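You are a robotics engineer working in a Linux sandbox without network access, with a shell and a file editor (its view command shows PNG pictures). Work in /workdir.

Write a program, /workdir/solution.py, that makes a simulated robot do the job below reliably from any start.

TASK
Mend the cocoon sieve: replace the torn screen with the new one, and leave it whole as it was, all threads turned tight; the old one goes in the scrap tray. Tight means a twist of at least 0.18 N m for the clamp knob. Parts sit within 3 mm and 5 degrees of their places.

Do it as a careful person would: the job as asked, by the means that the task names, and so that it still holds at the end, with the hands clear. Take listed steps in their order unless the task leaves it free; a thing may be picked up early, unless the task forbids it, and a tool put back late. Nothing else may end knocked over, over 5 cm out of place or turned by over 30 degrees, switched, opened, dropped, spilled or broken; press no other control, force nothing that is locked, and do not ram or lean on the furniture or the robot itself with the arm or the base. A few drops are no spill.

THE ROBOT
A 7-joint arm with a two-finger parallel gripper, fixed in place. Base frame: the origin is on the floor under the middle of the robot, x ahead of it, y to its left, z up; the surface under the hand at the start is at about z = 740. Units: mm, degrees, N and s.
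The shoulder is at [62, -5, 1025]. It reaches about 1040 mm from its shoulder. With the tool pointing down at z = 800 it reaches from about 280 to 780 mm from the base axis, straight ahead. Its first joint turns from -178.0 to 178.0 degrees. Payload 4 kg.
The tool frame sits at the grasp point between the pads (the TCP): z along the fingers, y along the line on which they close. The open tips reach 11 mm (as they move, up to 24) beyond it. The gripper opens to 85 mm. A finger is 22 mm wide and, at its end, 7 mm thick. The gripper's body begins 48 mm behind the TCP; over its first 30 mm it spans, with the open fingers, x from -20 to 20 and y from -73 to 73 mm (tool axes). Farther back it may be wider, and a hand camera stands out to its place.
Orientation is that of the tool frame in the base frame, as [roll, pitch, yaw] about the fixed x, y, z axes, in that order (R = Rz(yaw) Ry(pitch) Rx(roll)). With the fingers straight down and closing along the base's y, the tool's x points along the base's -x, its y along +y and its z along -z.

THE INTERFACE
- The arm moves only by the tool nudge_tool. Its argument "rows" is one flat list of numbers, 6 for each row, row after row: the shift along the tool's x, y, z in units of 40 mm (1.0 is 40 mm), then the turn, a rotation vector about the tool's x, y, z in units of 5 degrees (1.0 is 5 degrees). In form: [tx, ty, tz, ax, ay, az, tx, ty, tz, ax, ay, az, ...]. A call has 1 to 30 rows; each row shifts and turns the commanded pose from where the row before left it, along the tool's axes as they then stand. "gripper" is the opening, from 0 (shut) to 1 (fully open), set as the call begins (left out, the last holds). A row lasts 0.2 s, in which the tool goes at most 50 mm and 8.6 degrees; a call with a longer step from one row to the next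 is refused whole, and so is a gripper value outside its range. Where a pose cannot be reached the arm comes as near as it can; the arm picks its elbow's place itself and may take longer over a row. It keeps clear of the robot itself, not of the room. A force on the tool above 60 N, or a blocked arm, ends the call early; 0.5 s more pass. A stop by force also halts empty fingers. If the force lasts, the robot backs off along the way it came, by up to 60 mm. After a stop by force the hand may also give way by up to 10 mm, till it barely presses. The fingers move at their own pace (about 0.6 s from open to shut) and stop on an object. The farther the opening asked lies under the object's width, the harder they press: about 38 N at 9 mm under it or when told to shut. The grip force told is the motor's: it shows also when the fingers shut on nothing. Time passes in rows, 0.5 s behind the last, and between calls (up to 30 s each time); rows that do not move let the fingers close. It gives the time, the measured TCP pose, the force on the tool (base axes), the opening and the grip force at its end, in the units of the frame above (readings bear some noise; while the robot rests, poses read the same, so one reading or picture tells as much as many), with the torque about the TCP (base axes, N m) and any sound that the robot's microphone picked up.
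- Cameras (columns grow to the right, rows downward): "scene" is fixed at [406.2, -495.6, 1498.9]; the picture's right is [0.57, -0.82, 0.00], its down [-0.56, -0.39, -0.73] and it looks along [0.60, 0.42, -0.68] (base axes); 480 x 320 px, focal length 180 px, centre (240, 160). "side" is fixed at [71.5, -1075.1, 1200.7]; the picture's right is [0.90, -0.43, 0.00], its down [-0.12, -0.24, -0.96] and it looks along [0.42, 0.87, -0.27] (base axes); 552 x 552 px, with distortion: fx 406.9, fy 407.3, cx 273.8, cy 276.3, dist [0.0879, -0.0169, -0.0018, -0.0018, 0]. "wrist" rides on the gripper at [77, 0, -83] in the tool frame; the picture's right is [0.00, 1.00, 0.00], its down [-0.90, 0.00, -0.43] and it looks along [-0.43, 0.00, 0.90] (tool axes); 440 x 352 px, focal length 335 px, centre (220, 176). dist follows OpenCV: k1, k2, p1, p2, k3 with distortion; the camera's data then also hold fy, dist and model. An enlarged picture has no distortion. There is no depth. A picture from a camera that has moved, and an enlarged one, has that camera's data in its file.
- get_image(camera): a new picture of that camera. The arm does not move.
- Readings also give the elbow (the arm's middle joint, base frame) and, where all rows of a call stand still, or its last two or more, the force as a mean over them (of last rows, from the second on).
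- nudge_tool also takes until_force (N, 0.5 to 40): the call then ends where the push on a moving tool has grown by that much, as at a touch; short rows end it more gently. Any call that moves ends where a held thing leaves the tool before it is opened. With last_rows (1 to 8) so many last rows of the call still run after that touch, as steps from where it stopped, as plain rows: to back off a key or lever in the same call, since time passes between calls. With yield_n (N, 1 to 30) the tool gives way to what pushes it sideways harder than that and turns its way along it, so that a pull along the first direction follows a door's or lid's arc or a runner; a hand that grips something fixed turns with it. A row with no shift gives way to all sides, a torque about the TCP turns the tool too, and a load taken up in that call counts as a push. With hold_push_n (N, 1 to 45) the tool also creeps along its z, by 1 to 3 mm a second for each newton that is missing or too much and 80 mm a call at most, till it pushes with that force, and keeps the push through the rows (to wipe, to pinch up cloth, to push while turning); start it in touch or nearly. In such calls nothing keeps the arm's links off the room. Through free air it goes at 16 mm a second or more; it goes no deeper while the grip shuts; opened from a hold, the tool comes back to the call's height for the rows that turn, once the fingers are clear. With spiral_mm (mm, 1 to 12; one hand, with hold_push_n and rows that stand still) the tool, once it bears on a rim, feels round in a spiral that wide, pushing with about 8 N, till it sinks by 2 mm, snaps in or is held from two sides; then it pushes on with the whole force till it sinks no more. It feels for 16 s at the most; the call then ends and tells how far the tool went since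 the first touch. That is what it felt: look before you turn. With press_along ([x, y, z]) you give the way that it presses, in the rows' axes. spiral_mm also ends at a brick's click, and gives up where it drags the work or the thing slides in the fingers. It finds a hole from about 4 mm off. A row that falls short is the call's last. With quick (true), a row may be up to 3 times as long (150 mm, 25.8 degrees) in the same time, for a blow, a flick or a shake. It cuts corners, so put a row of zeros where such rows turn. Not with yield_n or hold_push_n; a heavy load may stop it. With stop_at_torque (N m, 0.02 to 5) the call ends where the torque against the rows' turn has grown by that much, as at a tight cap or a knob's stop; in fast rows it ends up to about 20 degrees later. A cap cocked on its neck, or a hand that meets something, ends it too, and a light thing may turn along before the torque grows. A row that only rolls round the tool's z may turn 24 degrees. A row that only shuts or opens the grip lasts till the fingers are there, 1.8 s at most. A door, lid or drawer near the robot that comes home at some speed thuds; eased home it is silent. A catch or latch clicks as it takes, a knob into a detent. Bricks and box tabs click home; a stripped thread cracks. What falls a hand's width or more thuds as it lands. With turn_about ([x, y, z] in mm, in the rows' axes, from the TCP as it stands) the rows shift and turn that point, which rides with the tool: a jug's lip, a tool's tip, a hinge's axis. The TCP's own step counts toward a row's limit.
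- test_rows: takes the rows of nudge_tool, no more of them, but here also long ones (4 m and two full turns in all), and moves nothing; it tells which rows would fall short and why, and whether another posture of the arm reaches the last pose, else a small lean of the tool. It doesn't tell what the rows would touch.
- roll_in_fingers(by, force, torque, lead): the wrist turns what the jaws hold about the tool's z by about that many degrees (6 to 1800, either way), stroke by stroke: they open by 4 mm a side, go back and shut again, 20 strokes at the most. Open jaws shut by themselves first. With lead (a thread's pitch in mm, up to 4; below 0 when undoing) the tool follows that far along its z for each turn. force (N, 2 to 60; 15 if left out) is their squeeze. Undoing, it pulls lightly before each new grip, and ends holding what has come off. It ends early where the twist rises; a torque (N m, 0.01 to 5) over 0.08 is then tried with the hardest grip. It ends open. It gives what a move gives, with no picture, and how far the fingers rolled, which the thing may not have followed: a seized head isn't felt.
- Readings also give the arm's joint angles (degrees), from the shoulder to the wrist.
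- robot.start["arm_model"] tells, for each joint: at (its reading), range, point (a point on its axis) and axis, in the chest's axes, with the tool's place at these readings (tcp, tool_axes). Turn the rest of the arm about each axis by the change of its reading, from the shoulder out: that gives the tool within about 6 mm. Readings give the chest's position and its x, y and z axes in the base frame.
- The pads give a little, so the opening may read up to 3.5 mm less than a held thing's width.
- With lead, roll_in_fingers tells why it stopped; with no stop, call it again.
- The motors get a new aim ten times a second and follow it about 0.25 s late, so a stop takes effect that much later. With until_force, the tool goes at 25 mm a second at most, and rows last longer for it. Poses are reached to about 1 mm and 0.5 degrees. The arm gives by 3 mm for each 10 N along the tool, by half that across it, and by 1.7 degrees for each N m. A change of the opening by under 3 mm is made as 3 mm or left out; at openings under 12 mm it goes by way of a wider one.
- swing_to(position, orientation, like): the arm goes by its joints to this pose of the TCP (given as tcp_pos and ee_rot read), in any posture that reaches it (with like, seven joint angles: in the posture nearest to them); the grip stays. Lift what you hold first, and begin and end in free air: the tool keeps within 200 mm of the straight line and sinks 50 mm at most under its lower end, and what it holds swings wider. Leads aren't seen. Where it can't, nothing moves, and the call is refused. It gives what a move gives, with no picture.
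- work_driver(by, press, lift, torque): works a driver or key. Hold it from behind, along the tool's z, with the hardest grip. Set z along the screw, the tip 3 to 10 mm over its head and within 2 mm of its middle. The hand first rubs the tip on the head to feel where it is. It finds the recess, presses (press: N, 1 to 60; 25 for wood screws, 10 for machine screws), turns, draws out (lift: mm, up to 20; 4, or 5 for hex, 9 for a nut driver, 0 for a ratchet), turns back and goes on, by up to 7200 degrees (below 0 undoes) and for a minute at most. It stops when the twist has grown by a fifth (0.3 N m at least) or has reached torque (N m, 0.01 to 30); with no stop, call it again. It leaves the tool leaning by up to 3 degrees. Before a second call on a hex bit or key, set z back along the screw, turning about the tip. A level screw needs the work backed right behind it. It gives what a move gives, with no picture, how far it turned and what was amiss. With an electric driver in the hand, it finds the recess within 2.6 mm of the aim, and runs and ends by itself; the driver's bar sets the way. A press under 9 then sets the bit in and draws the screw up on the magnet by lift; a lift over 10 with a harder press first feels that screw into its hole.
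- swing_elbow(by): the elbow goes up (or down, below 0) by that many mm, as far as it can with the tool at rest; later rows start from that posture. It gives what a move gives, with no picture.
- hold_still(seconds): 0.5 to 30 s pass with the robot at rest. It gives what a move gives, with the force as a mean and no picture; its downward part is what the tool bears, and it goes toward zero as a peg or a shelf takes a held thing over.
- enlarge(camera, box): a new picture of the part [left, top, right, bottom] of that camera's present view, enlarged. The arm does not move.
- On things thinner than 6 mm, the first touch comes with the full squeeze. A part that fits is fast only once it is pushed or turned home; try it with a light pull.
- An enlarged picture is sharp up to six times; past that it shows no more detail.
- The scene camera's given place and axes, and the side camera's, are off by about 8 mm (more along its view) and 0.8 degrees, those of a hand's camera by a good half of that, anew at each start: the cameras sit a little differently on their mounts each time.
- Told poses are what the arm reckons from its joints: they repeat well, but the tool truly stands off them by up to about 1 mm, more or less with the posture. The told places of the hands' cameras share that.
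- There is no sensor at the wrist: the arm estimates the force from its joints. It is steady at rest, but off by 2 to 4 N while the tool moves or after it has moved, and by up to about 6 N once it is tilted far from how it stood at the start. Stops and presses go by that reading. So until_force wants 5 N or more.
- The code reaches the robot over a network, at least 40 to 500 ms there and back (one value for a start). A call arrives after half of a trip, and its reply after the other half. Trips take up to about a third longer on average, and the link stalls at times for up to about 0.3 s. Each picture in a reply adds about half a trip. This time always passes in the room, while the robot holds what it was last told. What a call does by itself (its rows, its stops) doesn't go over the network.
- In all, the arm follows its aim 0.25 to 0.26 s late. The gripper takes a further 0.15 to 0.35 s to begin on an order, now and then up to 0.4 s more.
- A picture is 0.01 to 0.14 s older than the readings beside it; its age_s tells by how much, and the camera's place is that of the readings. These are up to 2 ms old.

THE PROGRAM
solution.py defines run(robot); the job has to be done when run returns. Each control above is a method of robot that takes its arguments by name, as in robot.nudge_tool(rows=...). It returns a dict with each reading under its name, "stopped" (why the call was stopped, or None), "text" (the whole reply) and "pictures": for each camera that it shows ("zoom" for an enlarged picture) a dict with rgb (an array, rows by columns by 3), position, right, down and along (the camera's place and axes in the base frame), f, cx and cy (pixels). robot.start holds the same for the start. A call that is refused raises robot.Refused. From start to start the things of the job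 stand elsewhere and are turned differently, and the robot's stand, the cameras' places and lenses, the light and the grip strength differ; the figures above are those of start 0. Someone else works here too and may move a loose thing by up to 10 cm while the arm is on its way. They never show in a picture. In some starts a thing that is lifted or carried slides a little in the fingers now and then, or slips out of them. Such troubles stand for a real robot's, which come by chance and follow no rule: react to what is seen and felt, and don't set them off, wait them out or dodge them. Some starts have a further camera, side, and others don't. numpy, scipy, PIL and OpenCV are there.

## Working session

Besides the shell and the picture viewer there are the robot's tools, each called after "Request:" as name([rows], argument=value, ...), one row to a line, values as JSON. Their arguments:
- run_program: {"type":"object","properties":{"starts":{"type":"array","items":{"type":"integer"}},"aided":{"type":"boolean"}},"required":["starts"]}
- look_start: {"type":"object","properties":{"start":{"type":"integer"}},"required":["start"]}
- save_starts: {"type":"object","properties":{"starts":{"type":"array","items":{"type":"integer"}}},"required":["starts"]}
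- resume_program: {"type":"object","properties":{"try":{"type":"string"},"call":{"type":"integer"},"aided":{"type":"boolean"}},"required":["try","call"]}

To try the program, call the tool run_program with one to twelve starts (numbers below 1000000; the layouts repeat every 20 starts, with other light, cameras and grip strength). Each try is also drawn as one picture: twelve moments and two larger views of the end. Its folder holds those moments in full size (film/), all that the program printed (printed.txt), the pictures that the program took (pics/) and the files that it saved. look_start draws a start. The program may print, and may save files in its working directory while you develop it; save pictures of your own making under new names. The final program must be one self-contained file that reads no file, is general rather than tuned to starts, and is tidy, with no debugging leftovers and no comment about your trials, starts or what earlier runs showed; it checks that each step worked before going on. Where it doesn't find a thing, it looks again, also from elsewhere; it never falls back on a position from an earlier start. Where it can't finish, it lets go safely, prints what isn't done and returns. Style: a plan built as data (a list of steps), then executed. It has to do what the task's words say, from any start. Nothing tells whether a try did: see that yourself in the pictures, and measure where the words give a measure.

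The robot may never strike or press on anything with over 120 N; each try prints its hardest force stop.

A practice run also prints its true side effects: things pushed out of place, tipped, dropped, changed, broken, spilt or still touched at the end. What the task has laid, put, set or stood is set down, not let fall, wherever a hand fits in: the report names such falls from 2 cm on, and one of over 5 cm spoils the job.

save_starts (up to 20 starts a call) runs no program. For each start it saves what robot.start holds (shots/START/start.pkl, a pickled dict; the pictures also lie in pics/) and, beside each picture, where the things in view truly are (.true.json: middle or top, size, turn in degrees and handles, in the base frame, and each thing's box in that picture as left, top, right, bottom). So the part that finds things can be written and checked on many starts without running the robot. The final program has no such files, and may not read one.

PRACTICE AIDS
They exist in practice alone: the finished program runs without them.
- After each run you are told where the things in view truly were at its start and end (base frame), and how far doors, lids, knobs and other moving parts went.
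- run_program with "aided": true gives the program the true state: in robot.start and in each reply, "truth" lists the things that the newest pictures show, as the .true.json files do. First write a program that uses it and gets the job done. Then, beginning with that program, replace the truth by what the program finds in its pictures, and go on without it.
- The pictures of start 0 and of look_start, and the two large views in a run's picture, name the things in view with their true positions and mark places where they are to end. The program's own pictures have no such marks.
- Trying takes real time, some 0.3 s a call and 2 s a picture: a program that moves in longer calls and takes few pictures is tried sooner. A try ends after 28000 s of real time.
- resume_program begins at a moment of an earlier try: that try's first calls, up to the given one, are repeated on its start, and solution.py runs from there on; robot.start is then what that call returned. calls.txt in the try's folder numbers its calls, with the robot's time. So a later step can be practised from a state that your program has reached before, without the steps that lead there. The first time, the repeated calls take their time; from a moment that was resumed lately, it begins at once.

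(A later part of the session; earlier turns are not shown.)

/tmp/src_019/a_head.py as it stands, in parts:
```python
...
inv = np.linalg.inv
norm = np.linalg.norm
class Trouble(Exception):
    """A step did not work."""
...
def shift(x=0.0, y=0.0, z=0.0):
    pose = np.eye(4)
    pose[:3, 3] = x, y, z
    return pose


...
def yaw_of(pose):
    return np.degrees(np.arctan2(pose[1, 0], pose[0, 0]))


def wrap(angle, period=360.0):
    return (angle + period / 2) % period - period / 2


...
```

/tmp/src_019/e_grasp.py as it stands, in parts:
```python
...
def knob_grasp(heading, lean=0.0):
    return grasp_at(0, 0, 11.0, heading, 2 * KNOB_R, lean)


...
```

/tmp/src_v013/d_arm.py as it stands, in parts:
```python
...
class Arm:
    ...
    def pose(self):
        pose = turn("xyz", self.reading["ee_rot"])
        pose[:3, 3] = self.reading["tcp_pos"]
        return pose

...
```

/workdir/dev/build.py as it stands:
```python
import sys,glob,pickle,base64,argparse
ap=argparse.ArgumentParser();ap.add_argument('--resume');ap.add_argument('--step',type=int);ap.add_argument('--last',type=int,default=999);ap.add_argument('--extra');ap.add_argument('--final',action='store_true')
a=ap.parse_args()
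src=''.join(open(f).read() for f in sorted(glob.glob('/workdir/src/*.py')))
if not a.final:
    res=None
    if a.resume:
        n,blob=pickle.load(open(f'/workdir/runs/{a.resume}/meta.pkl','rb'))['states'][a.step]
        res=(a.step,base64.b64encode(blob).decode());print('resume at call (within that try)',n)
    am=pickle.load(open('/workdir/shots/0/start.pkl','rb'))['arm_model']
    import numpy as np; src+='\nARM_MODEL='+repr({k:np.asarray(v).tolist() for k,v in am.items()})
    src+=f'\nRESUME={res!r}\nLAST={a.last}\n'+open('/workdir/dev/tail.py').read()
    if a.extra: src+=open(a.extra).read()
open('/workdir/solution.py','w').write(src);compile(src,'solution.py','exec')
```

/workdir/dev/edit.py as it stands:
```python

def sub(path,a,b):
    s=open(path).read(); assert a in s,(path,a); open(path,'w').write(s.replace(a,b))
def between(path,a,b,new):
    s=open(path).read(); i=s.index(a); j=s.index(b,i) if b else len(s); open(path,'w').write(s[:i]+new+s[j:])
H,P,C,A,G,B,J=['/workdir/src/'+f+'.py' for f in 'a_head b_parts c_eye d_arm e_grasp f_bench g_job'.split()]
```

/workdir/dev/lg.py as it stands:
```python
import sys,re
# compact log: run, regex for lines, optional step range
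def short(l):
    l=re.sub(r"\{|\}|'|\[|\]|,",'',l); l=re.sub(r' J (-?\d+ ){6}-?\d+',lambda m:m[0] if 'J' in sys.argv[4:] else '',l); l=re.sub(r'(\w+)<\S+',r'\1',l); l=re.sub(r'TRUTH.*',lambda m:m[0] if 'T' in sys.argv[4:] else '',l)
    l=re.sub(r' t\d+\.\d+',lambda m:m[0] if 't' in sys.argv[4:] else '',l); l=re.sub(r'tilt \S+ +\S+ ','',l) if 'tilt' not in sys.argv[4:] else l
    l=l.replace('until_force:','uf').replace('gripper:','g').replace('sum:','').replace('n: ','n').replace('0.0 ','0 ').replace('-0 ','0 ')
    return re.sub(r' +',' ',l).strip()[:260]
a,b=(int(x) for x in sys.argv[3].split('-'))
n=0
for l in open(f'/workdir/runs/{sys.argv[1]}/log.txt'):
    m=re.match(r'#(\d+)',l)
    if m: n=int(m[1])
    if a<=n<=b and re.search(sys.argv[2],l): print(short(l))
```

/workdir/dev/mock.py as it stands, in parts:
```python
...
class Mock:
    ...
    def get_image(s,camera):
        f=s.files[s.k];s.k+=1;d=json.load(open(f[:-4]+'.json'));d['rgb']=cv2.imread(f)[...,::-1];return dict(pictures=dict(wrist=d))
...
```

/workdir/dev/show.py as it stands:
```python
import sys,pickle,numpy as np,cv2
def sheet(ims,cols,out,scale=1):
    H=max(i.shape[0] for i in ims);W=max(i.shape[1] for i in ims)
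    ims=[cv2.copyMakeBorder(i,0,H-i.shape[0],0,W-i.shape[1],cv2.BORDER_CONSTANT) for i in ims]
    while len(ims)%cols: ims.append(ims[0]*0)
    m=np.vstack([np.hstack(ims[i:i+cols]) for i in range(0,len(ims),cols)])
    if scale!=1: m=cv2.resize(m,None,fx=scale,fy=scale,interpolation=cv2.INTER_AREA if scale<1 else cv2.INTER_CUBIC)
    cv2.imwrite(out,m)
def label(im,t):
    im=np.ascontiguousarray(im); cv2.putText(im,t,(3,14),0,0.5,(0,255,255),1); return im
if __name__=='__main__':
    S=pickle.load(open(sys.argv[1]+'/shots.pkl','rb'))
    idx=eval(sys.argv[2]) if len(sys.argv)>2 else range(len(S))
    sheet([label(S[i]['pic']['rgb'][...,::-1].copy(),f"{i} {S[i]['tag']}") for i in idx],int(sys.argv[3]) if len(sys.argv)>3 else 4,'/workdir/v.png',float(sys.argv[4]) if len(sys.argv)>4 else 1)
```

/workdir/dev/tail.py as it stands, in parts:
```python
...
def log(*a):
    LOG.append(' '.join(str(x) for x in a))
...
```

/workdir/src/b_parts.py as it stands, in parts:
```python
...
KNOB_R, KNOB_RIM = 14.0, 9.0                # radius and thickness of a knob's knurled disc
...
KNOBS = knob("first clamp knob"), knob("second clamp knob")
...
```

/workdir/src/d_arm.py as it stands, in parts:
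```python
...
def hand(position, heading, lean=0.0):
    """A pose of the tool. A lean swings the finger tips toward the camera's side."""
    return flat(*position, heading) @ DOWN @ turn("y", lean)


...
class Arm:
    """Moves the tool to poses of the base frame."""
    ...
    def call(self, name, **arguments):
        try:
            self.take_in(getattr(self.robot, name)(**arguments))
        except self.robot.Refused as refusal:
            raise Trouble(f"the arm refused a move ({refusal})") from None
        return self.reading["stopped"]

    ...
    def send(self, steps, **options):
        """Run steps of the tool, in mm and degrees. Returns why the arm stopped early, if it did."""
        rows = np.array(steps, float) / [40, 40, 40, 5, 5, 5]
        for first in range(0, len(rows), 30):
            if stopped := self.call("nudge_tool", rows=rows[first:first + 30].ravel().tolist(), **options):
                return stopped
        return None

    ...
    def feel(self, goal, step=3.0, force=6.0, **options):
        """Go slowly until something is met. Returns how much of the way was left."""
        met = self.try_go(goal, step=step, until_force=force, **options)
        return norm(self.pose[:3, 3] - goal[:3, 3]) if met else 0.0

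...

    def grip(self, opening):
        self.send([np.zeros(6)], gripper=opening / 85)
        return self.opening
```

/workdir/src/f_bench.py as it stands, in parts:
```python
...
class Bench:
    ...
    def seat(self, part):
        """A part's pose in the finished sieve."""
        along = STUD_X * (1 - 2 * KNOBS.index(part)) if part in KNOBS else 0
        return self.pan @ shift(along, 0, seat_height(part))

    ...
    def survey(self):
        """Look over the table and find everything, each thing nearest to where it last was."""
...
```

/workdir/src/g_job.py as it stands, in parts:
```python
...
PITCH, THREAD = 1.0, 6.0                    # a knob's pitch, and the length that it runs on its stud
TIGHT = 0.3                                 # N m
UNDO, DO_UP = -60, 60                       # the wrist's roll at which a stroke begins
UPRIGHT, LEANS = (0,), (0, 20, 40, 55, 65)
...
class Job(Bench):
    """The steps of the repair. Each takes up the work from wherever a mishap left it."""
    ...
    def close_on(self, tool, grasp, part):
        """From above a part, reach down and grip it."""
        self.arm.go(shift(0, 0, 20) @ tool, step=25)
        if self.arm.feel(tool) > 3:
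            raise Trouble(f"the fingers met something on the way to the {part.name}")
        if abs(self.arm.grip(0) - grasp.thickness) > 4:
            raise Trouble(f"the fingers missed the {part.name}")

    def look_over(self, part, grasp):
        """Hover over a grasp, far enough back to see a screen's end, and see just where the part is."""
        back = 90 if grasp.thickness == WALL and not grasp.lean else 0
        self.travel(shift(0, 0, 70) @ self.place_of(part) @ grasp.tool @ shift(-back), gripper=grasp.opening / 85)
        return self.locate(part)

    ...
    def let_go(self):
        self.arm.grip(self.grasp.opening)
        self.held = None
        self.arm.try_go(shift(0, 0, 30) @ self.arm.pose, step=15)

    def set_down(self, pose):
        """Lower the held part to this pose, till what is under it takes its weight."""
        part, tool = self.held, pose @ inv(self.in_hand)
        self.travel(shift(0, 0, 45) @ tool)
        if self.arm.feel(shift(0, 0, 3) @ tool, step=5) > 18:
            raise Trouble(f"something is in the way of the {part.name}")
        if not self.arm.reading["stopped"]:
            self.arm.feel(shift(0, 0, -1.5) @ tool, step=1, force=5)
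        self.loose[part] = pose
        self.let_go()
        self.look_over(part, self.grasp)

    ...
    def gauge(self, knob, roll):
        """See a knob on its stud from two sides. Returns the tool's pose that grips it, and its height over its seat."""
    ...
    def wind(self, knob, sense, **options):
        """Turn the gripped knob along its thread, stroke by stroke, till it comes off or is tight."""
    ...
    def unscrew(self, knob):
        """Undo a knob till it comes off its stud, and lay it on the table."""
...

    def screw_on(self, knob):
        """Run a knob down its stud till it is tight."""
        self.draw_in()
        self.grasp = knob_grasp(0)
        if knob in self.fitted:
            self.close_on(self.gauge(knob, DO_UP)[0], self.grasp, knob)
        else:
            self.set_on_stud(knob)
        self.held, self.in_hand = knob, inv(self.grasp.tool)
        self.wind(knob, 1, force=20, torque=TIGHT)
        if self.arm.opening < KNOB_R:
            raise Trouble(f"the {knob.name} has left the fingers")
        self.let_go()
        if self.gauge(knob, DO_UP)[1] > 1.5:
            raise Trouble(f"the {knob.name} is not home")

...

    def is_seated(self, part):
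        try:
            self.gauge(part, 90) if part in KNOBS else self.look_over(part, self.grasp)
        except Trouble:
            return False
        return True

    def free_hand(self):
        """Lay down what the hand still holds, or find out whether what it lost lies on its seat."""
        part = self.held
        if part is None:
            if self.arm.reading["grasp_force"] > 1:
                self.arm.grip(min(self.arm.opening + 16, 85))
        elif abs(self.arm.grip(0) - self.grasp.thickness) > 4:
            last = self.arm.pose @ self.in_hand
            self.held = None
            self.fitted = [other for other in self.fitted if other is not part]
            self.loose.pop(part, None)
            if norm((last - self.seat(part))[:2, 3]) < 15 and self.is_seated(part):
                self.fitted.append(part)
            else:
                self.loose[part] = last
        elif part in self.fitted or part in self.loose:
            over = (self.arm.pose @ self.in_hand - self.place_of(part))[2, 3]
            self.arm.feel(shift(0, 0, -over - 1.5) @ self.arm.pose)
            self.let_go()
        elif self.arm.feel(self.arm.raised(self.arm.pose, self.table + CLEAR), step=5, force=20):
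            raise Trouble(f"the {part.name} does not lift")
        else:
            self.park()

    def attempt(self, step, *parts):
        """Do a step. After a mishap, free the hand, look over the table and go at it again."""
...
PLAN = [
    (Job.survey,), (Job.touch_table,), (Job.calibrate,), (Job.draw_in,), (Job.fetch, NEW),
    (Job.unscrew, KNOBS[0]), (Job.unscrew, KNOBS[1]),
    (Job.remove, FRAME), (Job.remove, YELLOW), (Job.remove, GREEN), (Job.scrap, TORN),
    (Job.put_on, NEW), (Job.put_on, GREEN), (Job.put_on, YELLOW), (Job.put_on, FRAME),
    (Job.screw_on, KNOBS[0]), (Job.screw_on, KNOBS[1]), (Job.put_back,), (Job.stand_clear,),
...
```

```bash
cd /workdir && python3 dev/lg.py 031_start89 '^#|fit' 1-40 | grep -v 'pic[0-9]* $' | sed -E 's/STOP stopped in row ([0-9]+).*/S\1/' | cut -c1-170; python3 dev/pics.py 3 1.0 031_start89:1,4,5,8,9,11
```

```text
#1 pic0
#2 roll_in_fingers by: 720 lead: 1.0 force: 20 torque: 0.2 511.5 92.6 895.2 -179.7 0.6 -100.4 F -0.1 -0.7 0.3 M 0.14 0.15 -0.17 w 41.2 STOP the twist at the wrist rose to
#3 pic1
#4 let_go g 44 n1 0 0 0 0 0 0 511.5 92.6 895.3 -179.7 0.6 -100.4 F -0.3 -0.7 0.2 M 0.15 0.12 -0.16 w 43.9
#5 let_go n2 -0.3 -0.2 -30 0 0 0 511.4 92.1 926.0 -179.6 0.6 -100.4 F 0.2 -1.5 -2.3 M 0.29 0.15 -0.21 w 43.9
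#6 travel g 44 n3 0.6 -0.1 -21.3 -0.4 0.6 8.1 511.0 92.0 946.5 180 -0.3 -108.7 F 0.9 -1.1 -0.9 M 0.07 0.21 -0.25 w 43.9
#7 pic2 look
#8 travel g 44 n23 0.5 0.3 -1.2 0.4 -0.4 -180.1 511.6 91.3 947.8 -179.5 0 71.6 F -0.3 -0.4 -0.3 M 0.04 0.09 -0.19 w 43.9
#9 pic3 look
fit first clamp knob 512.21 92.65 881.89 yaw 36.14 q 0.96
fit first clamp knob 511.47 92.24 880.51 yaw 36.14 q 0.86
#10 close_on n2 1.1 -0.3 35.1 -0.4 0 0.1 511.3 92.1 913.0 -180 0.1 71.4 F -0.2 -1.3 0.3 M 0.2 0.07 -0.23 w 43.9
#11 close_on uf 6.0 n7 0.2 0.1 20.3 0 0.1 -0.1 512.4 92.2 892.6 179.9 -0.4 71.4 F 1.0 -0.7 1.6 M 0.14 0.18 -0.14 w 43.9
#12 close_on g 0 n1 0 0 0 0 0 0 511.9 92.3 892.4 179.9 -0.4 71.5 F -1.8 -0.4 1.4 M 0.24 0.02 -0.08 w 27.6
#13 n15 0 0 0 0 0 60 512.2 92.6 891.1 -179.9 -0.1 11.8 F 1.7 -1.8 -2.5 M 0.3 0.22 -0.04 w 27.2
#14 pic4
#15 stop_at_torque: 0.2 n15 0 0 0 0 0 30 512.5 93.6 891.1 -179.7 0 -18.5 F 2.8 2.0 0.2 M 0.07 0.39 -0.36 w 27.6
#16 stop_at_torque: 0.25 n15 0 0 0 0 0 30 514.1 92.9 890.9 -179.5 -0.4 -32.4 F 2.2 0.5 5.8 M -0.13 0.44 -0.02 w 27.2 S9
#17 stop_at_torque: 0.3 n15 0 0 0 0 0 30 516.2 95.1 890.8 -179.4 0.1 -62.3 F 4.2 2.7 9.1 M -0.06 0.41 -0.27 w 27.2
#18 pic5
#19 let_go g 44 n1 0 0 0 0 0 0 516.3 95.3 890.5 -179.3 0.2 -62.4 F 0 -1.3 0.4 M 0.19 0.14 -0.32 w 43.9
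#20 let_go n2 -0.1 -0.4 -30 0 0 0 513.4 93.1 921.3 -179.3 0.2 -62.4 F -0.3 0.5 -1.0 M -0.03 0.06 -0.16 w 43.9
#21 travel g 44 n7 1.3 2.1 -26.0 -0.6 0.5 46.1 510.9 91.0 946.8 -179.8 -0.5 -108.8 F 1.2 -1.1 -1.7 M 0.2 0.33 -0.29 w 43.9
#22 pic6 look
#23 travel g 44 n23 0.4 -0.3 -0.4 0.5 -0.9 -180.1 511.9 91.6 947.4 179.9 0 71.6 F -0.4 -1.2 0.2 M 0.11 0.03 -0.19 w 43.9
#24 pic7 look
fit first clamp knob 521.56 87.07 882.43 yaw 36.14 q 0.96
fit first clamp knob 520.84 86.67 880.97 yaw 36.14 q 0.78
#25 close_on n2 -1.5 10.1 34.5 0.1 0 0.2 521.3 87.1 913.1 -180 0 71.4 F -0.9 -0.4 0.5 M -0.05 -0.01 -0.14 w 43.9
#26 close_on uf 6.0 n7 -0.5 -0.3 19.9 0 0 -0.1 520.1 86.6 892.7 -180 0 71.4 F 0.8 -1.3 1.7 M 0.11 0.12 -0.21 w 43.9
#27 close_on g 0 n1 0 0 0 0 0 0 520.7 87.1 892.9 179.9 -0.1 71.4 F 3.3 0 0 M 0.11 0.03 -0.2 w 27.9
#28 n15 0 0 0 0 0 60 521.4 86.7 891.3 -179.9 0.2 11.5 F 1.7 0 -1.0 M -0.02 0.08 0 w 27.2
#29 pic8
#30 stop_at_torque: 0.2 n15 0 0 0 0 0 30 521.7 88.1 891.3 -179.4 -0.1 -18.8 F 3.6 1.8 0.2 M 0.24 -0.1 -0.24 w 26.8
#31 stop_at_torque: 0.25 n15 0 0 0 0 0 30 522.7 87.7 891.2 -179.7 0.1 -26.1 F 3.8 0.7 0.1 M 0.12 0.14 -0.17 w 27.2 S6
#32 stop_at_torque: 0.3 n15 0 0 0 0 0 30 520.9 88.9 893.6 -179.7 0.3 -48.4 F -1.2 1.5 -0.1 M -0.09 0.08 -0.2 w 0 S12
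#33 pic9
#34 let_go g 44 n1 0 0 0 0 0 0 520.9 88.5 894.0 -179.7 0.3 -48.5 F 1.1 -0.5 -0.1 M 0.04 0.25 -0.12 w 44.5
#35 let_go n2 -0.2 -0.2 -30 0 0 0 520.7 89.0 924.5 -179.6 0.3 -48.5 F 0.3 -1.1 -1.3 M 0.24 0.06 -0.25 w 44.5
#36 travel g 44 n9 -4.6 8.0 -22.8 -0.2 0.5 60 511.6 91.5 946.7 -180 -0.2 -108.7 F 0.8 -0.5 -0.4 M 0.1 0.14 -0.24 w 44.5
#37 pic10 look
#38 travel g 44 n23 0 0.2 -0.6 0.2 -0.4 -180.1 511.8 91.2 947.2 180 -0.3 71.9 F -0.2 -0.7 0.5 M 0.09 0.04 -0.24 w 44.5
#39 pic11 look
fit first clamp knob 505.93 109.3 883.24 yaw 36.14 q 0.24
fit first clamp knob 512.66 90.77 874.86 yaw 36.14 q 0.05
```

View /workdir/v.png

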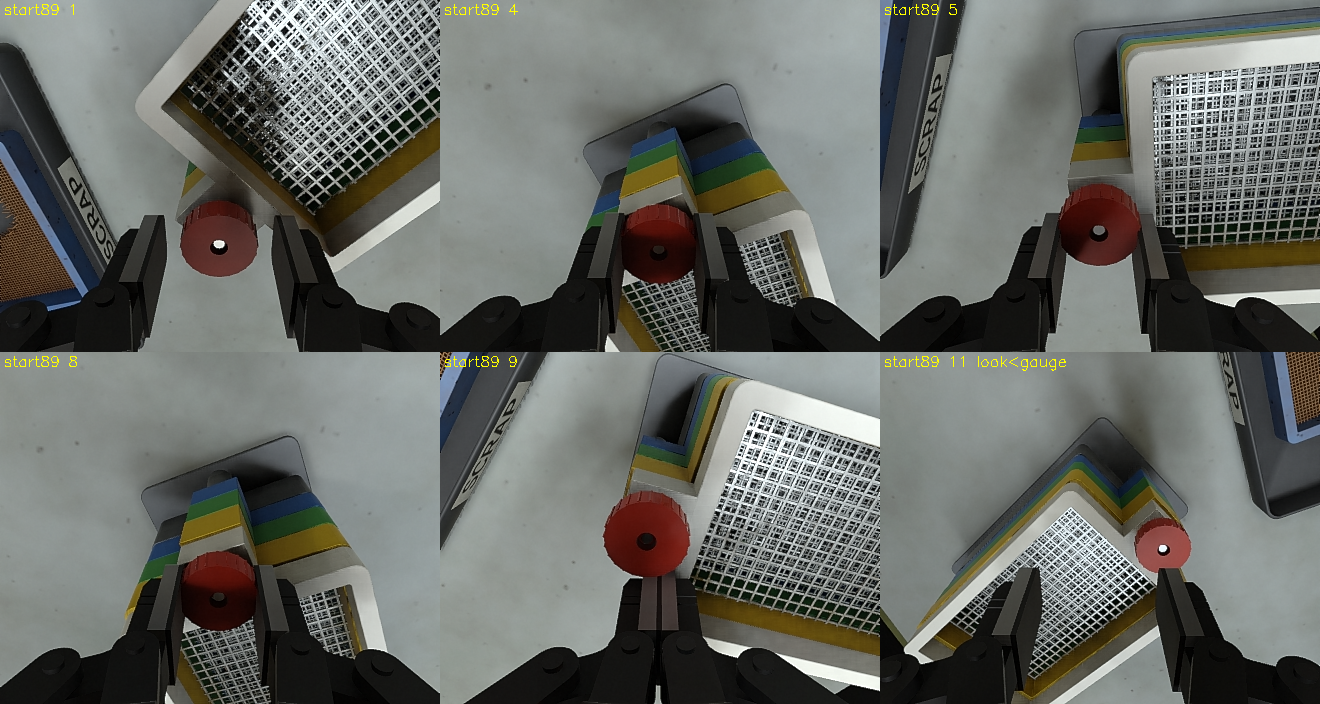

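```bash
cd /workdir && cat > dev/x8.py <<'E'

def rel(job):
    r = job.robot.get_image(camera='wrist'); p = job.arm.pose[:3, 3]
    k = min((t for t in r['truth'] if t['name'] == 'clamp knob'), key=lambda t: norm(t['centre'] - p))
    s = [t for t in r['truth'] if t['name'] in ('sieve pan', 'clamp frame')]
    s = job.sv = s[0] if s else job.sv
    return int(wrap(k['yaw'] - s['yaw']))
def roll(a, by, per=5, **k):
    n = max(1, int(np.ceil(abs(by) / per))); return a.send([[0, 0, 0, 0, 0, by / n]] * n, **k)
def sweep(job, tag, n, sense=1, look=True):
    a = job.arm
    for k in range(n):
        m = []
        for i in range(5): roll(a, 2 * sense); m.append(a.reading['moment'][2])
        h = []
        for i in range(4): a.call('hold_still', seconds=0.5); h.append(a.reading['moment'][2])
        log('X', tag, 'J7 %.0f' % a.reading['joint angles'][6], 'rel', rel(job) if look else '', 'mean %.2f' % np.mean(m), m, 'held', h, 'w', a.opening)
def experiment(job, first):
    a = job.arm
    for step in PLAN[:4]: job.attempt(*step)
    knob = KNOBS[1]
    tool = job.gauge(knob, 0)[0]
    job.close_on(tool, knob_grasp(0), knob); log('X grip', a.reading['grasp_force'], rel(job))
    sweep(job, 'undo', 4, -1)
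    sweep(job, 'tight', 12)
    a.grip(44); roll(a, -120, 10); roll(a, 4); roll(a, -4)
    sweep(job, 'open', 12, look=False)
E
python3 dev/build.py --extra dev/x8.py
```

```text
(no output)
```

Request:
run_program(starts=[89,90], aided=true)

```text
start 89: the program ran to its end; ended at 326 s after 319 calls; force stops 0; side effects: none; picture: runs/032_start89/film.png
truly, at the start (base frame, mm): sieve pan middle [438.0, 36.0, 809.0], turned -144.0 degrees; new screen middle [724.0, -408.0, 751.0], turned -93.0 degrees; green screen middle [438.0, 36.0, 817.0], turned -144.0 degrees; yellow screen middle [438.0, 36.0, 839.0], turned -144.0 degrees; clamp frame middle [438.0, 36.0, 858.0], turned -144.0 degrees; clamp knob middle [513.0, 91.0, 873.0], turned -144.0 degrees; clamp knob middle [363.0, -19.0, 873.0], turned -144.0 degrees; torn screen middle [438.0, 36.0, 795.0], turned -144.0 degrees; scrap tray top [710.0, 148.0, 744.0], turned -86.0 degrees
truly, at the end (base frame, mm): sieve pan middle [437.0, 36.0, 809.0], turned -144.0 degrees; new screen middle [724.0, -408.0, 751.0], turned -93.0 degrees; green screen middle [437.0, 36.0, 817.0], turned -144.0 degrees; yellow screen middle [437.0, 36.0, 839.0], turned -144.0 degrees; clamp frame middle [437.0, 36.0, 858.0], turned -144.0 degrees; clamp knob middle [512.0, 91.0, 873.0], turned -144.0 degrees; clamp knob middle [361.0, -18.0, 873.0], turned 154.0 degrees; torn screen middle [437.0, 36.0, 795.0], turned -144.0 degrees; scrap tray top [710.0, 148.0, 744.0], turned -86.0 degrees; scrap tray middle [710.0, 148.0, 757.0], turned -86.0 degrees

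start 90: the program ran to its end; ended at 337 s after 317 calls; force stops 0; side effects: none; picture: runs/032_start90/film.png
truly, at the start (base frame, mm): sieve pan middle [544.0, -287.0, 809.0], turned 135.0 degrees; new screen middle [625.0, -535.0, 751.0], turned -85.0 degrees; green screen middle [544.0, -287.0, 817.0], turned 135.0 degrees; yellow screen middle [544.0, -287.0, 839.0], turned 135.0 degrees; clamp frame middle [544.0, -287.0, 858.0], turned 135.0 degrees; clamp knob middle [609.0, -353.0, 873.0], turned 135.0 degrees; clamp knob middle [478.0, -221.0, 873.0], turned 135.0 degrees; torn screen middle [544.0, -287.0, 795.0], turned 135.0 degrees; scrap tray top [618.0, 53.0, 744.0], turned -100.0 degrees
truly, at the end (base frame, mm): sieve pan middle [543.0, -287.0, 809.0], turned 135.0 degrees; new screen middle [625.0, -535.0, 751.0], turned -85.0 degrees; green screen middle [543.0, -287.0, 817.0], turned 135.0 degrees; yellow screen middle [543.0, -287.0, 839.0], turned 135.0 degrees; clamp frame middle [543.0, -287.0, 858.0], turned 135.0 degrees; clamp knob middle [609.0, -353.0, 873.0], turned 135.0 degrees; clamp knob middle [477.0, -222.0, 873.0], turned 67.0 degrees; torn screen middle [543.0, -287.0, 795.0], turned 135.0 degrees; scrap tray top [618.0, 53.0, 744.0], turned -100.0 degrees; scrap tray middle [618.0, 53.0, 757.0], turned -100.0 degrees; aerator leaflet middle [889.0, -65.0, 873.0], turned -90.0 degrees
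```

```bash
cd /workdir; for s in 89 90; do echo == $s; grep '^X\|Error' runs/032_start$s/log.txt | tr -d "[],'" | cut -c1-200; done
```

```text
== 89
X grip 39.7 0
X undo J7 18 rel 11 mean -0.14 -0.17 -0.13 -0.13 -0.12 -0.13 held -0.16 -0.1 -0.12 -0.12 w 27.2
X undo J7 27 rel 21 mean -0.18 -0.17 -0.12 -0.13 -0.28 -0.21 held -0.14 -0.1 -0.13 -0.14 w 27.2
X undo J7 36 rel 31 mean -0.17 -0.17 -0.16 -0.11 -0.19 -0.22 held -0.22 -0.15 -0.17 -0.18 w 27.2
X undo J7 46 rel 41 mean -0.16 -0.18 -0.1 -0.15 -0.18 -0.17 held -0.14 -0.15 -0.12 -0.16 w 27.2
X tight J7 36 rel 32 mean -0.17 -0.2 -0.12 -0.19 -0.16 -0.19 held -0.18 -0.21 -0.22 -0.19 w 27.2
X tight J7 27 rel 22 mean -0.05 -0.13 -0.1 -0.01 0.0 0.01 held 0.0 0.0 -0.04 -0.02 w 27.2
X tight J7 18 rel 12 mean 0.01 -0.02 0.06 0.02 0.01 -0.04 held -0.14 -0.15 -0.12 -0.12 w 27.2
X tight J7 8 rel 3 mean -0.11 -0.07 -0.04 -0.12 -0.2 -0.11 held -0.15 -0.17 -0.12 -0.17 w 27.2
X tight J7 -1 rel -7 mean -0.05 -0.06 -0.03 -0.12 -0.06 0.0 held -0.08 -0.02 -0.02 -0.1 w 27.2
X tight J7 -10 rel -16 mean -0.06 0.0 -0.09 -0.06 -0.02 -0.11 held -0.19 -0.11 -0.14 -0.21 w 27.2
X tight J7 -19 rel -26 mean -0.00 -0.19 -0.03 0.04 0.08 0.08 held 0.05 -0.05 -0.25 -0.07 w 27.2
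X tight J7 -28 rel -35 mean 0.00 -0.12 -0.14 0.07 0.07 0.14 held 0.06 0.01 -0.03 -0.04 w 26.8
X tight J7 -38 rel -44 mean 0.13 0.12 0.07 0.02 0.18 0.25 held 0.16 0.0 0.08 -0.1 w 27.2
X tight J7 -47 rel -53 mean 0.33 0.29 0.2 0.39 0.47 0.29 held 0.3 0.11 0.04 0.12 w 27.2
X tight J7 -55 rel -60 mean 0.38 0.17 0.34 0.38 0.52 0.49 held 0.1 0.21 0.15 0.2 w 27.2
X tight J7 -65 rel -62 mean 0.34 0.38 0.44 0.34 0.27 0.26 held 0.02 0.03 0.09 -0.1 w 27.9
X open J7 36 rel  mean -0.14 -0.15 -0.11 -0.13 -0.21 -0.12 held -0.12 -0.12 -0.12 -0.13 w 44.5
X open J7 26 rel  mean -0.13 -0.14 -0.07 -0.15 -0.13 -0.17 held -0.17 -0.17 -0.16 -0.16 w 44.5
X open J7 17 rel  mean -0.19 -0.19 -0.14 -0.18 -0.23 -0.21 held -0.2 -0.2 -0.21 -0.21 w 44.5
X open J7 7 rel  mean -0.19 -0.22 -0.21 -0.23 -0.15 -0.14 held -0.14 -0.14 -0.15 -0.14 w 44.5
X open J7 -2 rel  mean -0.06 -0.13 -0.04 -0.08 0.0 -0.04 held -0.04 -0.03 -0.03 -0.03 w 44.5
X open J7 -11 rel  mean 0.03 -0.03 0.03 0.06 0.07 0.0 held -0.01 0.0 0.0 0.01 w 44.5
X open J7 -20 rel  mean -0.12 -0.05 -0.1 -0.15 -0.1 -0.19 held -0.19 -0.2 -0.2 -0.2 w 44.5
X open J7 -29 rel  mean -0.17 -0.16 -0.12 -0.14 -0.19 -0.22 held -0.21 -0.21 -0.21 -0.21 w 44.5
X open J7 -37 rel  mean -0.11 -0.13 -0.15 -0.06 -0.08 -0.15 held -0.15 -0.15 -0.16 -0.15 w 44.5
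X open J7 -47 rel  mean -0.10 -0.12 -0.04 -0.12 -0.09 -0.14 held -0.14 -0.15 -0.14 -0.15 w 44.5
X open J7 -56 rel  mean -0.08 -0.06 -0.07 -0.14 -0.06 -0.05 held -0.06 -0.05 -0.06 -0.06 w 44.5
X open J7 -65 rel  mean -0.15 -0.17 -0.14 -0.16 -0.15 -0.13 held -0.13 -0.13 -0.12 -0.12 w 44.5
== 90
X grip 42.7 0
X undo J7 10 rel 10 mean 0.12 0.17 0.17 0.13 0.08 0.03 held 0.05 0.06 0.05 0.07 w 27.3
X undo J7 18 rel 20 mean 0.11 0.07 0.05 0.07 0.19 0.15 held 0.18 0.14 0.15 0.12 w 27.3
X undo J7 27 rel 30 mean 0.13 0.21 0.1 0.16 0.12 0.06 held 0.09 0.11 0.1 0.05 w 27.3
X undo J7 36 rel 40 mean 0.11 0.09 0.12 0.05 0.21 0.08 held 0.12 0.07 0.13 0.09 w 27.3
X tight J7 27 rel 30 mean 0.18 0.11 0.23 0.26 0.2 0.11 held 0.09 0.08 0.08 0.09 w 27.3
X tight J7 19 rel 21 mean 0.19 0.18 0.17 0.2 0.19 0.22 held 0.2 0.2 0.18 0.17 w 27.3
X tight J7 10 rel 11 mean 0.16 0.19 0.16 0.15 0.17 0.13 held 0.11 0.1 0.11 0.11 w 27.3
X tight J7 1 rel 1 mean 0.12 0.15 0.08 0.09 0.14 0.14 held 0.14 0.12 0.13 0.12 w 27.3
X tight J7 -8 rel -9 mean 0.16 0.14 0.17 0.15 0.15 0.17 held 0.08 0.13 0.13 0.13 w 27.3
X tight J7 -16 rel -19 mean 0.13 0.08 0.05 0.11 0.26 0.16 held 0.05 0.02 0.06 0.05 w 27.3
X tight J7 -25 rel -29 mean 0.24 0.23 0.15 0.3 0.22 0.29 held 0.16 0.16 0.18 0.18 w 26.7
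X tight J7 -33 rel -38 mean 0.27 0.25 0.24 0.24 0.29 0.34 held 0.2 0.2 0.13 0.13 w 26.7
X tight J7 -41 rel -46 mean 0.35 0.36 0.41 0.34 0.31 0.32 held 0.12 0.17 0.16 0.11 w 27.3
X tight J7 -50 rel -55 mean 0.39 0.31 0.45 0.42 0.39 0.38 held 0.22 0.19 0.19 0.28 w 27.3
X tight J7 -58 rel -63 mean 0.56 0.42 0.61 0.7 0.62 0.45 held 0.34 0.2 0.19 0.13 w 27.3
X tight J7 -67 rel -68 mean 0.57 0.64 0.66 0.51 0.48 0.57 held 0.29 0.17 0.24 0.17 w 27.6
X open J7 27 rel  mean 0.07 0.14 -0.01 0.09 0.1 0.02 held 0.04 0.02 0.03 0.03 w 44.3
X open J7 18 rel  mean 0.07 0.09 0.05 0.04 0.1 0.07 held 0.08 0.06 0.07 0.05 w 44.3
X open J7 9 rel  mean 0.07 0.0 0.09 0.12 0.1 0.04 held 0.05 0.05 0.06 0.06 w 44.3
X open J7 0 rel  mean 0.02 -0.01 0.05 0.02 0.02 0.01 held 0.02 0.02 0.02 0.01 w 44.3
X open J7 -8 rel  mean 0.00 0.04 -0.03 0.02 0.02 -0.03 held -0.04 -0.04 -0.04 -0.06 w 44.3
X open J7 -17 rel  mean 0.10 0.04 0.08 0.08 0.09 0.19 held 0.19 0.18 0.19 0.19 w 44.3
X open J7 -25 rel  mean 0.05 0.17 0.15 -0.01 -0.05 -0.03 held -0.03 -0.04 -0.05 -0.03 w 44.3
X open J7 -34 rel  mean 0.07 0.02 0.01 0.11 0.14 0.09 held 0.09 0.08 0.1 0.1 w 44.3
X open J7 -42 rel  mean 0.01 -0.01 -0.03 -0.01 0.02 0.06 held 0.08 0.08 0.09 0.09 w 44.3
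X open J7 -51 rel  mean 0.03 0.0 0.07 0.04 -0.02 0.08 held 0.09 0.08 0.08 0.08 w 44.3
X open J7 -59 rel  mean -0.03 0.02 -0.06 -0.05 -0.03 -0.01 held -0.02 -0.02 -0.02 -0.02 w 44.3
X open J7 -68 rel  mean -0.00 -0.01 0.05 -0.06 -0.03 0.04 held 0.03 0.03 0.03 0.03 w 44.3
```

```bash
cd /workdir && cat > /tmp/e.py <<'E'
exec(open('/workdir/dev/edit.py').read())
sub(J,'''TIGHT = 0.3                                 # N m
''','''SNUG, TIGHT, FIRM = 0.2, 0.24, 0.35         # N m: a knob has come to its seat, is surely tight, and needs no more
''')
sub(J,'''        self.wind(knob, 1, force=20, torque=TIGHT)
        if self.arm.opening < KNOB_R:
            raise Trouble(f"the {knob.name} has left the fingers")
        self.let_go()
''','''        self.wind(knob, 1, force=20, torque=SNUG)
        self.tighten(knob)
        self.let_go()
''')
sub(J,'''    def screw_on(self, knob):''','''    def tighten(self, knob):
        """Turn a seated knob on in small steps. The twist is read at rest, against that of the open hand."""
        if self.arm.opening < KNOB_R:
            raise Trouble(f"the {knob.name} has left the fingers")
        idle, twists = np.mean([self.arm.roll(-10) for _ in range(6)]), []
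        self.arm.grip(0)
        for _ in range(30):
            twists.append(self.arm.roll(2) - idle)
            if abs(self.arm.opening - self.grasp.thickness) > 4:
                raise Trouble(f"the {knob.name} has left the fingers")
            if sum(twists[-5:]) / 5 > FIRM:
                return
        if np.convolve(twists, np.ones(5) / 5).max() < TIGHT:
            raise Trouble(f"the {knob.name} is not tight")

    def screw_on(self, knob):''')
sub(A,'''    def grip(self, opening):''','''    def roll(self, angle):
        """Turn the upright tool clockwise. Returns the twist that it then meets."""
        self.send([[0, 0, 0, 0, 0, angle]])
        return self.reading["moment"][2]

    def grip(self, opening):''')
sub(J,'''        if self.arm.feel(shift(0, 0, 3) @ tool, step=5) > 18:
            raise''','''        near = shift(0, 0, 3) @ tool        # a screen that hangs askew touches early, and swings level under a push
        if self.arm.feel(near, step=5) > 8 and self.arm.feel(near, force=18) > 18:
            raise''')
sub(J,'''    def is_seated(self, part):
        try:
            self.gauge(part, 90) if part in KNOBS else self.look_over(part, self.grasp)
        except Trouble:
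            return False
        return True
''','''    def is_seated(self, part, last):
        """Whether a part that was lost at this pose shows on its seat. A knob may have dragged the sieve along."""
        if norm((last - self.seat(part))[:2, 3]) < (80 if part in KNOBS else 15):
            with suppress(Trouble):
                if part in KNOBS:
                    self.survey()
                    self.gauge(part, 90)
                else:
                    self.look_over(part, self.grasp)
                return True
        return False
''')
sub(J,'''            if norm((last - self.seat(part))[:2, 3]) < 15 and self.is_seated(part):''','''            if self.is_seated(part, last):''')
E
python3 /tmp/e.py
cat > dev/x8.py <<'E'

def rel(job):
    r = job.robot.get_image(camera='wrist'); p = job.arm.pose[:3, 3]
    k = min((t for t in r['truth'] if t['name'] == 'clamp knob'), key=lambda t: norm(t['centre'] - p))
    s = [t for t in r['truth'] if t['name'] in ('sieve pan', 'clamp frame')]
    s = job.sv = s[0] if s else job.sv
    return int(wrap(k['yaw'] - s['yaw'])), s['centre'], s['yaw']
_roll = Arm.roll
def _r(self, x):
    m = _roll(self, x); self.__dict__.setdefault('ms', []).append(m); return m
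Arm.roll = _r
def experiment(job, first):
    a = job.arm; knob = KNOBS[0]; job.grasp = knob_grasp(0); job.held, job.in_hand = knob, inv(job.grasp.tool)
    job.loose.pop(knob); job.fitted.append(knob); log('X', rel(job))
    job.wind(knob, 1, force=20, torque=SNUG); log('X', rel(job))
    for k in range(2):
        a.ms = []
        try: job.tighten(knob)
        except Trouble as t: log('X', t)
        log('X', a.ms, rel(job)); a.grip(41)
    a.call('roll_in_fingers', by=720, lead=1.0, force=20, torque=0.6); log('X', a.reading['stopped'], a.opening, rel(job))
    if a.opening < 5: job.free_hand(); log('X', [p.name for p in job.fitted], job.pan[:2, 3], yaw_of(job.pan))
E
python3 dev/build.py --extra dev/x8.py --resume 026_start89 --step 15
```

```text
resume at call (within that try) 271
```

Request:
resume_program(try="026_start89", call=294, aided=true)

```text
start 89: the program ran to its end; ended at 1276 s after 94 calls; force stops 0; side effects: none; picture: runs/033_start89/film.png
truly, at the start (base frame, mm): sieve pan middle [438.0, 36.0, 809.0], turned -144.0 degrees; new screen middle [724.0, -408.0, 751.0], turned -93.0 degrees; green screen middle [438.0, 36.0, 817.0], turned -144.0 degrees; yellow screen middle [438.0, 36.0, 839.0], turned -144.0 degrees; clamp frame middle [438.0, 36.0, 858.0], turned -144.0 degrees; clamp knob middle [513.0, 91.0, 873.0], turned -144.0 degrees; clamp knob middle [363.0, -19.0, 873.0], turned -144.0 degrees; torn screen middle [438.0, 36.0, 795.0], turned -144.0 degrees; scrap tray top [710.0, 148.0, 744.0], turned -86.0 degrees
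truly, at the end (base frame, mm): sieve pan middle [426.0, 30.0, 809.0], turned -146.0 degrees; new screen middle [426.0, 29.0, 796.0], turned -146.0 degrees; green screen middle [426.0, 30.0, 818.0], turned -146.0 degrees; yellow screen middle [426.0, 31.0, 840.0], turned -146.0 degrees; clamp frame middle [426.0, 30.0, 859.0], turned -146.0 degrees; clamp knob middle [503.0, 82.0, 873.0], turned -161.0 degrees; clamp knob middle [331.0, -121.0, 747.0], turned -19.0 degrees; torn screen middle [710.0, 148.0, 755.0], turned -86.0 degrees; scrap tray top [710.0, 148.0, 744.0], turned -86.0 degrees; scrap tray middle [710.0, 148.0, 757.0], turned -86.0 degrees; aerator leaflet middle [939.0, 85.0, 873.0], turned -90.0 degrees
```

```bash
cd /workdir; grep '^X\|Error\|TROUB' runs/033_start89/log.txt | tr -d "[],'" | cut -c1-300
```

```text
X (80 438.0 37.0 809.0 -144.0)
X (29 438.0 37.0 809.0 -144.0)
X -0.1 -0.15 -0.28 -0.26 -0.1 -0.25 -0.06 -0.09 -0.06 -0.01 -0.15 -0.14 -0.1 -0.17 -0.08 -0.07 -0.04 -0.04 0.0 -0.09 -0.07 -0.09 -0.21 -0.03 -0.11 -0.09 -0.14 -0.07 0.02 -0.02 0.07 0.09 0.05 0.08 0.06 -0.07 (-24 438.0 37.0 809.0 -144.0)
X -0.23 -0.24 -0.27 -0.25 -0.18 -0.26 -0.09 -0.17 -0.1 -0.2 -0.17 -0.3 -0.29 -0.24 -0.32 -0.19 -0.17 -0.03 -0.12 0.06 0.16 0.17 0.09 0.11 (-26 439.0 35.0 809.0 -146.0)
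X the grip shut on nothing 0.0 (-29 426.0 30.0 809.0 -146.0)
X new screen green screen yellow screen clamp frame first clamp knob 426.  30. 33.0
```

```bash
cd /workdir && cat > dev/x8.py <<'E'

def rel(job):
    r = job.robot.get_image(camera='wrist'); p = job.arm.pose[:3, 3]
    k = min((t for t in r['truth'] if t['name'] == 'clamp knob'), key=lambda t: norm(t['centre'] - p))
    s = [t for t in r['truth'] if t['name'] in ('sieve pan', 'clamp frame')]
    s = job.sv = s[0] if s else job.sv
    return int(wrap(k['yaw'] - s['yaw'])), k['centre'][:2], k['tilt'], s['yaw']
def sweep(job, tag, n):
    a = job.arm
    for k in range(n):
        m = [a.roll(2) for i in range(3)]; r = a.reading
        log('X', tag, r['tcp_pos'], r['ee_rot'][2], 'F', r['force'], m, 'w', a.opening, r['grasp_force'], rel(job))
def experiment(job, first):
    a = job.arm; knob = KNOBS[0]; job.grasp = knob_grasp(0); job.held, job.in_hand = knob, inv(job.grasp.tool)
    job.loose.pop(knob); job.fitted.append(knob); log('X', rel(job))
    log('X', [a.roll(-15) for _ in range(10)]); a.grip(0)
    a.send([[0, 0, 0, 0, 0, 5]] * 12)
    sweep(job, 'a', 15); a.grip(41); log('X', [a.roll(-10) for _ in range(6)], rel(job)); a.grip(0); log('X', rel(job))
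    sweep(job, 'b', 10); a.grip(41)
E
python3 dev/build.py --extra dev/x8.py --resume 026_start89 --step 15
```

```text
resume at call (within that try) 271
```

Request:
resume_program(try="026_start89", call=294, aided=true)

```text
start 89: the program ran to its end; ended at 1230 s after 124 calls; force stops 0; side effects: none; picture: runs/034_start89/film.png
truly, at the start (base frame, mm): sieve pan middle [438.0, 36.0, 809.0], turned -144.0 degrees; new screen middle [724.0, -408.0, 751.0], turned -93.0 degrees; green screen middle [438.0, 36.0, 817.0], turned -144.0 degrees; yellow screen middle [438.0, 36.0, 839.0], turned -144.0 degrees; clamp frame middle [438.0, 36.0, 858.0], turned -144.0 degrees; clamp knob middle [513.0, 91.0, 873.0], turned -144.0 degrees; clamp knob middle [363.0, -19.0, 873.0], turned -144.0 degrees; torn screen middle [438.0, 36.0, 795.0], turned -144.0 degrees; scrap tray top [710.0, 148.0, 744.0], turned -86.0 degrees
truly, at the end (base frame, mm): sieve pan middle [435.0, 26.0, 809.0], turned -151.0 degrees; new screen middle [435.0, 25.0, 795.0], turned -151.0 degrees; green screen middle [435.0, 26.0, 817.0], turned -151.0 degrees; yellow screen middle [435.0, 26.0, 839.0], turned -151.0 degrees; clamp frame middle [435.0, 26.0, 858.0], turned -151.0 degrees; clamp knob middle [517.0, 71.0, 873.0], turned -180.0 degrees; clamp knob middle [331.0, -121.0, 747.0], turned -19.0 degrees; torn screen middle [710.0, 148.0, 755.0], turned -86.0 degrees; scrap tray top [710.0, 148.0, 744.0], turned -86.0 degrees; scrap tray middle [710.0, 148.0, 757.0], turned -86.0 degrees; aerator leaflet middle [939.0, 85.0, 873.0], turned -90.0 degrees; small clay pot middle [835.0, 380.0, 768.0], turned -90.0 degrees
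```

```bash
cd /workdir; grep '^X\|Error\|TROUB' runs/034_start89/log.txt | tr -d "[],'" | cut -c1-300
```

```text
X (80 513.0 92.0 0 -144.0)
X -0.22 -0.21 -0.21 -0.1 -0.22 -0.28 -0.12 -0.2 -0.23 -0.09
X a 511.7 93.4 895.0 -25.0 F -0.4 -1.4 0.6 -0.03 0.0 -0.14 w 27.2 39.8 (15 513.0 92.0 0 -143.0)
X a 511.7 93.6 894.8 -31.1 F 1.1 0.3 8.6 0.0 0.0 0.1 w 27.2 39.5 (11 513.0 93.0 0 -144.0)
X a 512.1 93.2 895.0 -37.1 F 3.9 0.4 -1.1 -0.07 -0.1 -0.03 w 27.2 39.8 (5 514.0 92.0 0 -144.0)
X a 512.1 93.1 894.8 -42.9 F 4.6 1.9 0.0 -0.02 0.02 0.03 w 27.6 39.6 (0 514.0 92.0 0 -144.0)
X a 512.2 93.2 894.7 -48.9 F 4.8 0.1 -0.5 0.05 0.09 0.08 w 27.6 39.9 (-6 514.0 92.0 0 -144.0)
X a 512.2 93.0 894.4 -55.1 F 4.7 0.7 0.2 0.0 0.07 0.01 w 27.6 39.9 (-11 514.0 92.0 0 -144.0)
X a 512.4 93.2 893.9 -61.0 F 3.7 0.9 -2.5 0.0 0.01 0.01 w 27.6 39.7 (-14 514.0 91.0 0 -144.0)
X a 512.7 93.4 893.4 -67.1 F 5.7 0.1 -0.3 -0.05 -0.1 -0.05 w 27.9 40.4 (-17 514.0 90.0 0 -144.0)
X a 512.5 93.9 894.1 -73.2 F 5.6 1.1 -3.2 -0.18 -0.25 -0.27 w 27.9 39.6 (-17 515.0 90.0 0 -145.0)
X a 513.0 94.1 894.1 -79.5 F 5.2 2.8 0.7 -0.23 -0.15 -0.29 w 27.6 39.9 (-18 515.0 90.0 0 -145.0)
X a 513.0 94.4 894.2 -85.2 F 5.4 2.7 -0.5 -0.36 -0.28 -0.27 w 27.2 39.6 (-18 514.0 89.0 0 -145.0)
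X a 513.4 93.6 894.4 -91.0 F 6.1 0.5 -2.1 -0.17 0.01 0.02 w 27.2 39.0 (-19 515.0 88.0 0 -145.0)
X a 513.4 93.7 894.6 -96.8 F 6.4 0.5 -0.1 0.14 0.08 0.06 w 27.2 39.2 (-23 514.0 88.0 0 -145.0)
X a 513.4 93.2 894.8 -102.9 F 4.7 2.2 0.5 0.05 0.03 0.19 w 27.6 39.9 (-29 514.0 88.0 0 -145.0)
X a 513.2 92.6 894.9 -108.7 F 6.4 -0.2 -4.0 0.04 0.04 -0.05 w 27.6 40.0 (-34 513.0 88.0 0 -145.0)
X -0.29 -0.34 -0.15 -0.21 -0.14 -0.21 (-36 513.0 88.0 0 -145.0)
X (-35 515.0 89.0 0 -145.0)
X b 513.1 94.6 895.7 -55.1 F 3.8 0.7 1.9 0.1 -0.01 -0.04 w 27.6 39.9 (-36 517.0 90.0 0 -146.0)
X b 513.8 94.9 895.8 -61.1 F 3.9 2.3 4.8 -0.04 -0.02 -0.08 w 27.9 39.9 (-36 518.0 89.0 0 -146.0)
X b 514.4 96.1 896.0 -67.2 F 4.6 3.6 3.2 -0.09 -0.22 0.01 w 27.9 39.6 (-36 518.0 88.0 0 -147.0)
X b 514.6 96.8 896.3 -73.3 F 7.1 3.4 -0.5 -0.13 -0.19 -0.25 w 27.2 39.8 (-35 518.0 88.0 1 -147.0)
X b 514.5 95.4 896.8 -79.1 F 5.3 0.8 -0.5 -0.27 -0.13 -0.1 w 27.2 39.2 (-35 518.0 86.0 1 -147.0)
X b 514.9 94.8 896.7 -85.0 F 4.3 1.0 13.1 0.03 -0.08 -0.11 w 27.6 39.8 (-35 517.0 84.0 1 -148.0)
X b 515.1 96.7 896.6 -91.1 F 6.2 4.5 11.7 0.12 -0.33 -0.22 w 25.2 39.2 (-34 516.0 80.0 0 -148.0)
X b 511.7 98.0 896.0 -97.1 F -0.4 -0.4 0.8 -0.14 -0.22 -0.2 w 0.0 20.8 (-29 516.0 72.0 0 -151.0)
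X b 512.0 98.4 896.0 -103.3 F 1.5 -0.8 0.8 -0.15 -0.12 -0.09 w 0.0 20.7 (-29 516.0 72.0 0 -151.0)
X b 512.2 98.2 896.2 -109.4 F -0.1 0.4 0.8 -0.04 -0.06 -0.08 w 0.0 21.1 (-29 516.0 72.0 0 -151.0)
```

```bash
cd /workdir && cat > dev/x8.py <<'E'

def rel(job):
    r = job.robot.get_image(camera='wrist'); p = job.arm.pose[:3, 3]
    k = min((t for t in r['truth'] if t['name'] == 'clamp knob'), key=lambda t: norm(t['centre'] - p))
    s = [t for t in r['truth'] if t['name'] in ('clamp frame',)]
    s = job.sv = s[0] if s else job.sv
    return int(wrap(k['yaw'] - s['yaw'])), k['centre'][:2], k['tilt'], s['yaw'], s['centre'][2]
def sweep(job, tag, n):
    a = job.arm
    for k in range(n):
        m = np.array([a.roll(2) for i in range(4)]) - job.idle; r = a.reading
        log('X', tag, r['tcp_pos'], 'F', r['force'][:2], m, 'w', a.opening, rel(job))
def _t(self, knob):
    a = self.arm; a.grip(41)
    self.idle = np.mean([a.roll(-10) for _ in range(10)]); a.grip(0); log('X ==', knob.name, rel(self))
    sweep(self, '', 11)
Job.tighten = _t
def experiment(job, first):
    a = job.arm
    for step in PLAN[:4]: job.attempt(*step)
    job.unscrew(KNOBS[1])
    knob = KNOBS[0]; job.grasp = knob_grasp(0)
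    job.close_on(job.gauge(knob, -40)[0], job.grasp, knob); job.tighten(knob); job.let_go()
    job.screw_on(KNOBS[1])
E
python3 dev/build.py --extra dev/x8.py
```

```text
(no output)
```

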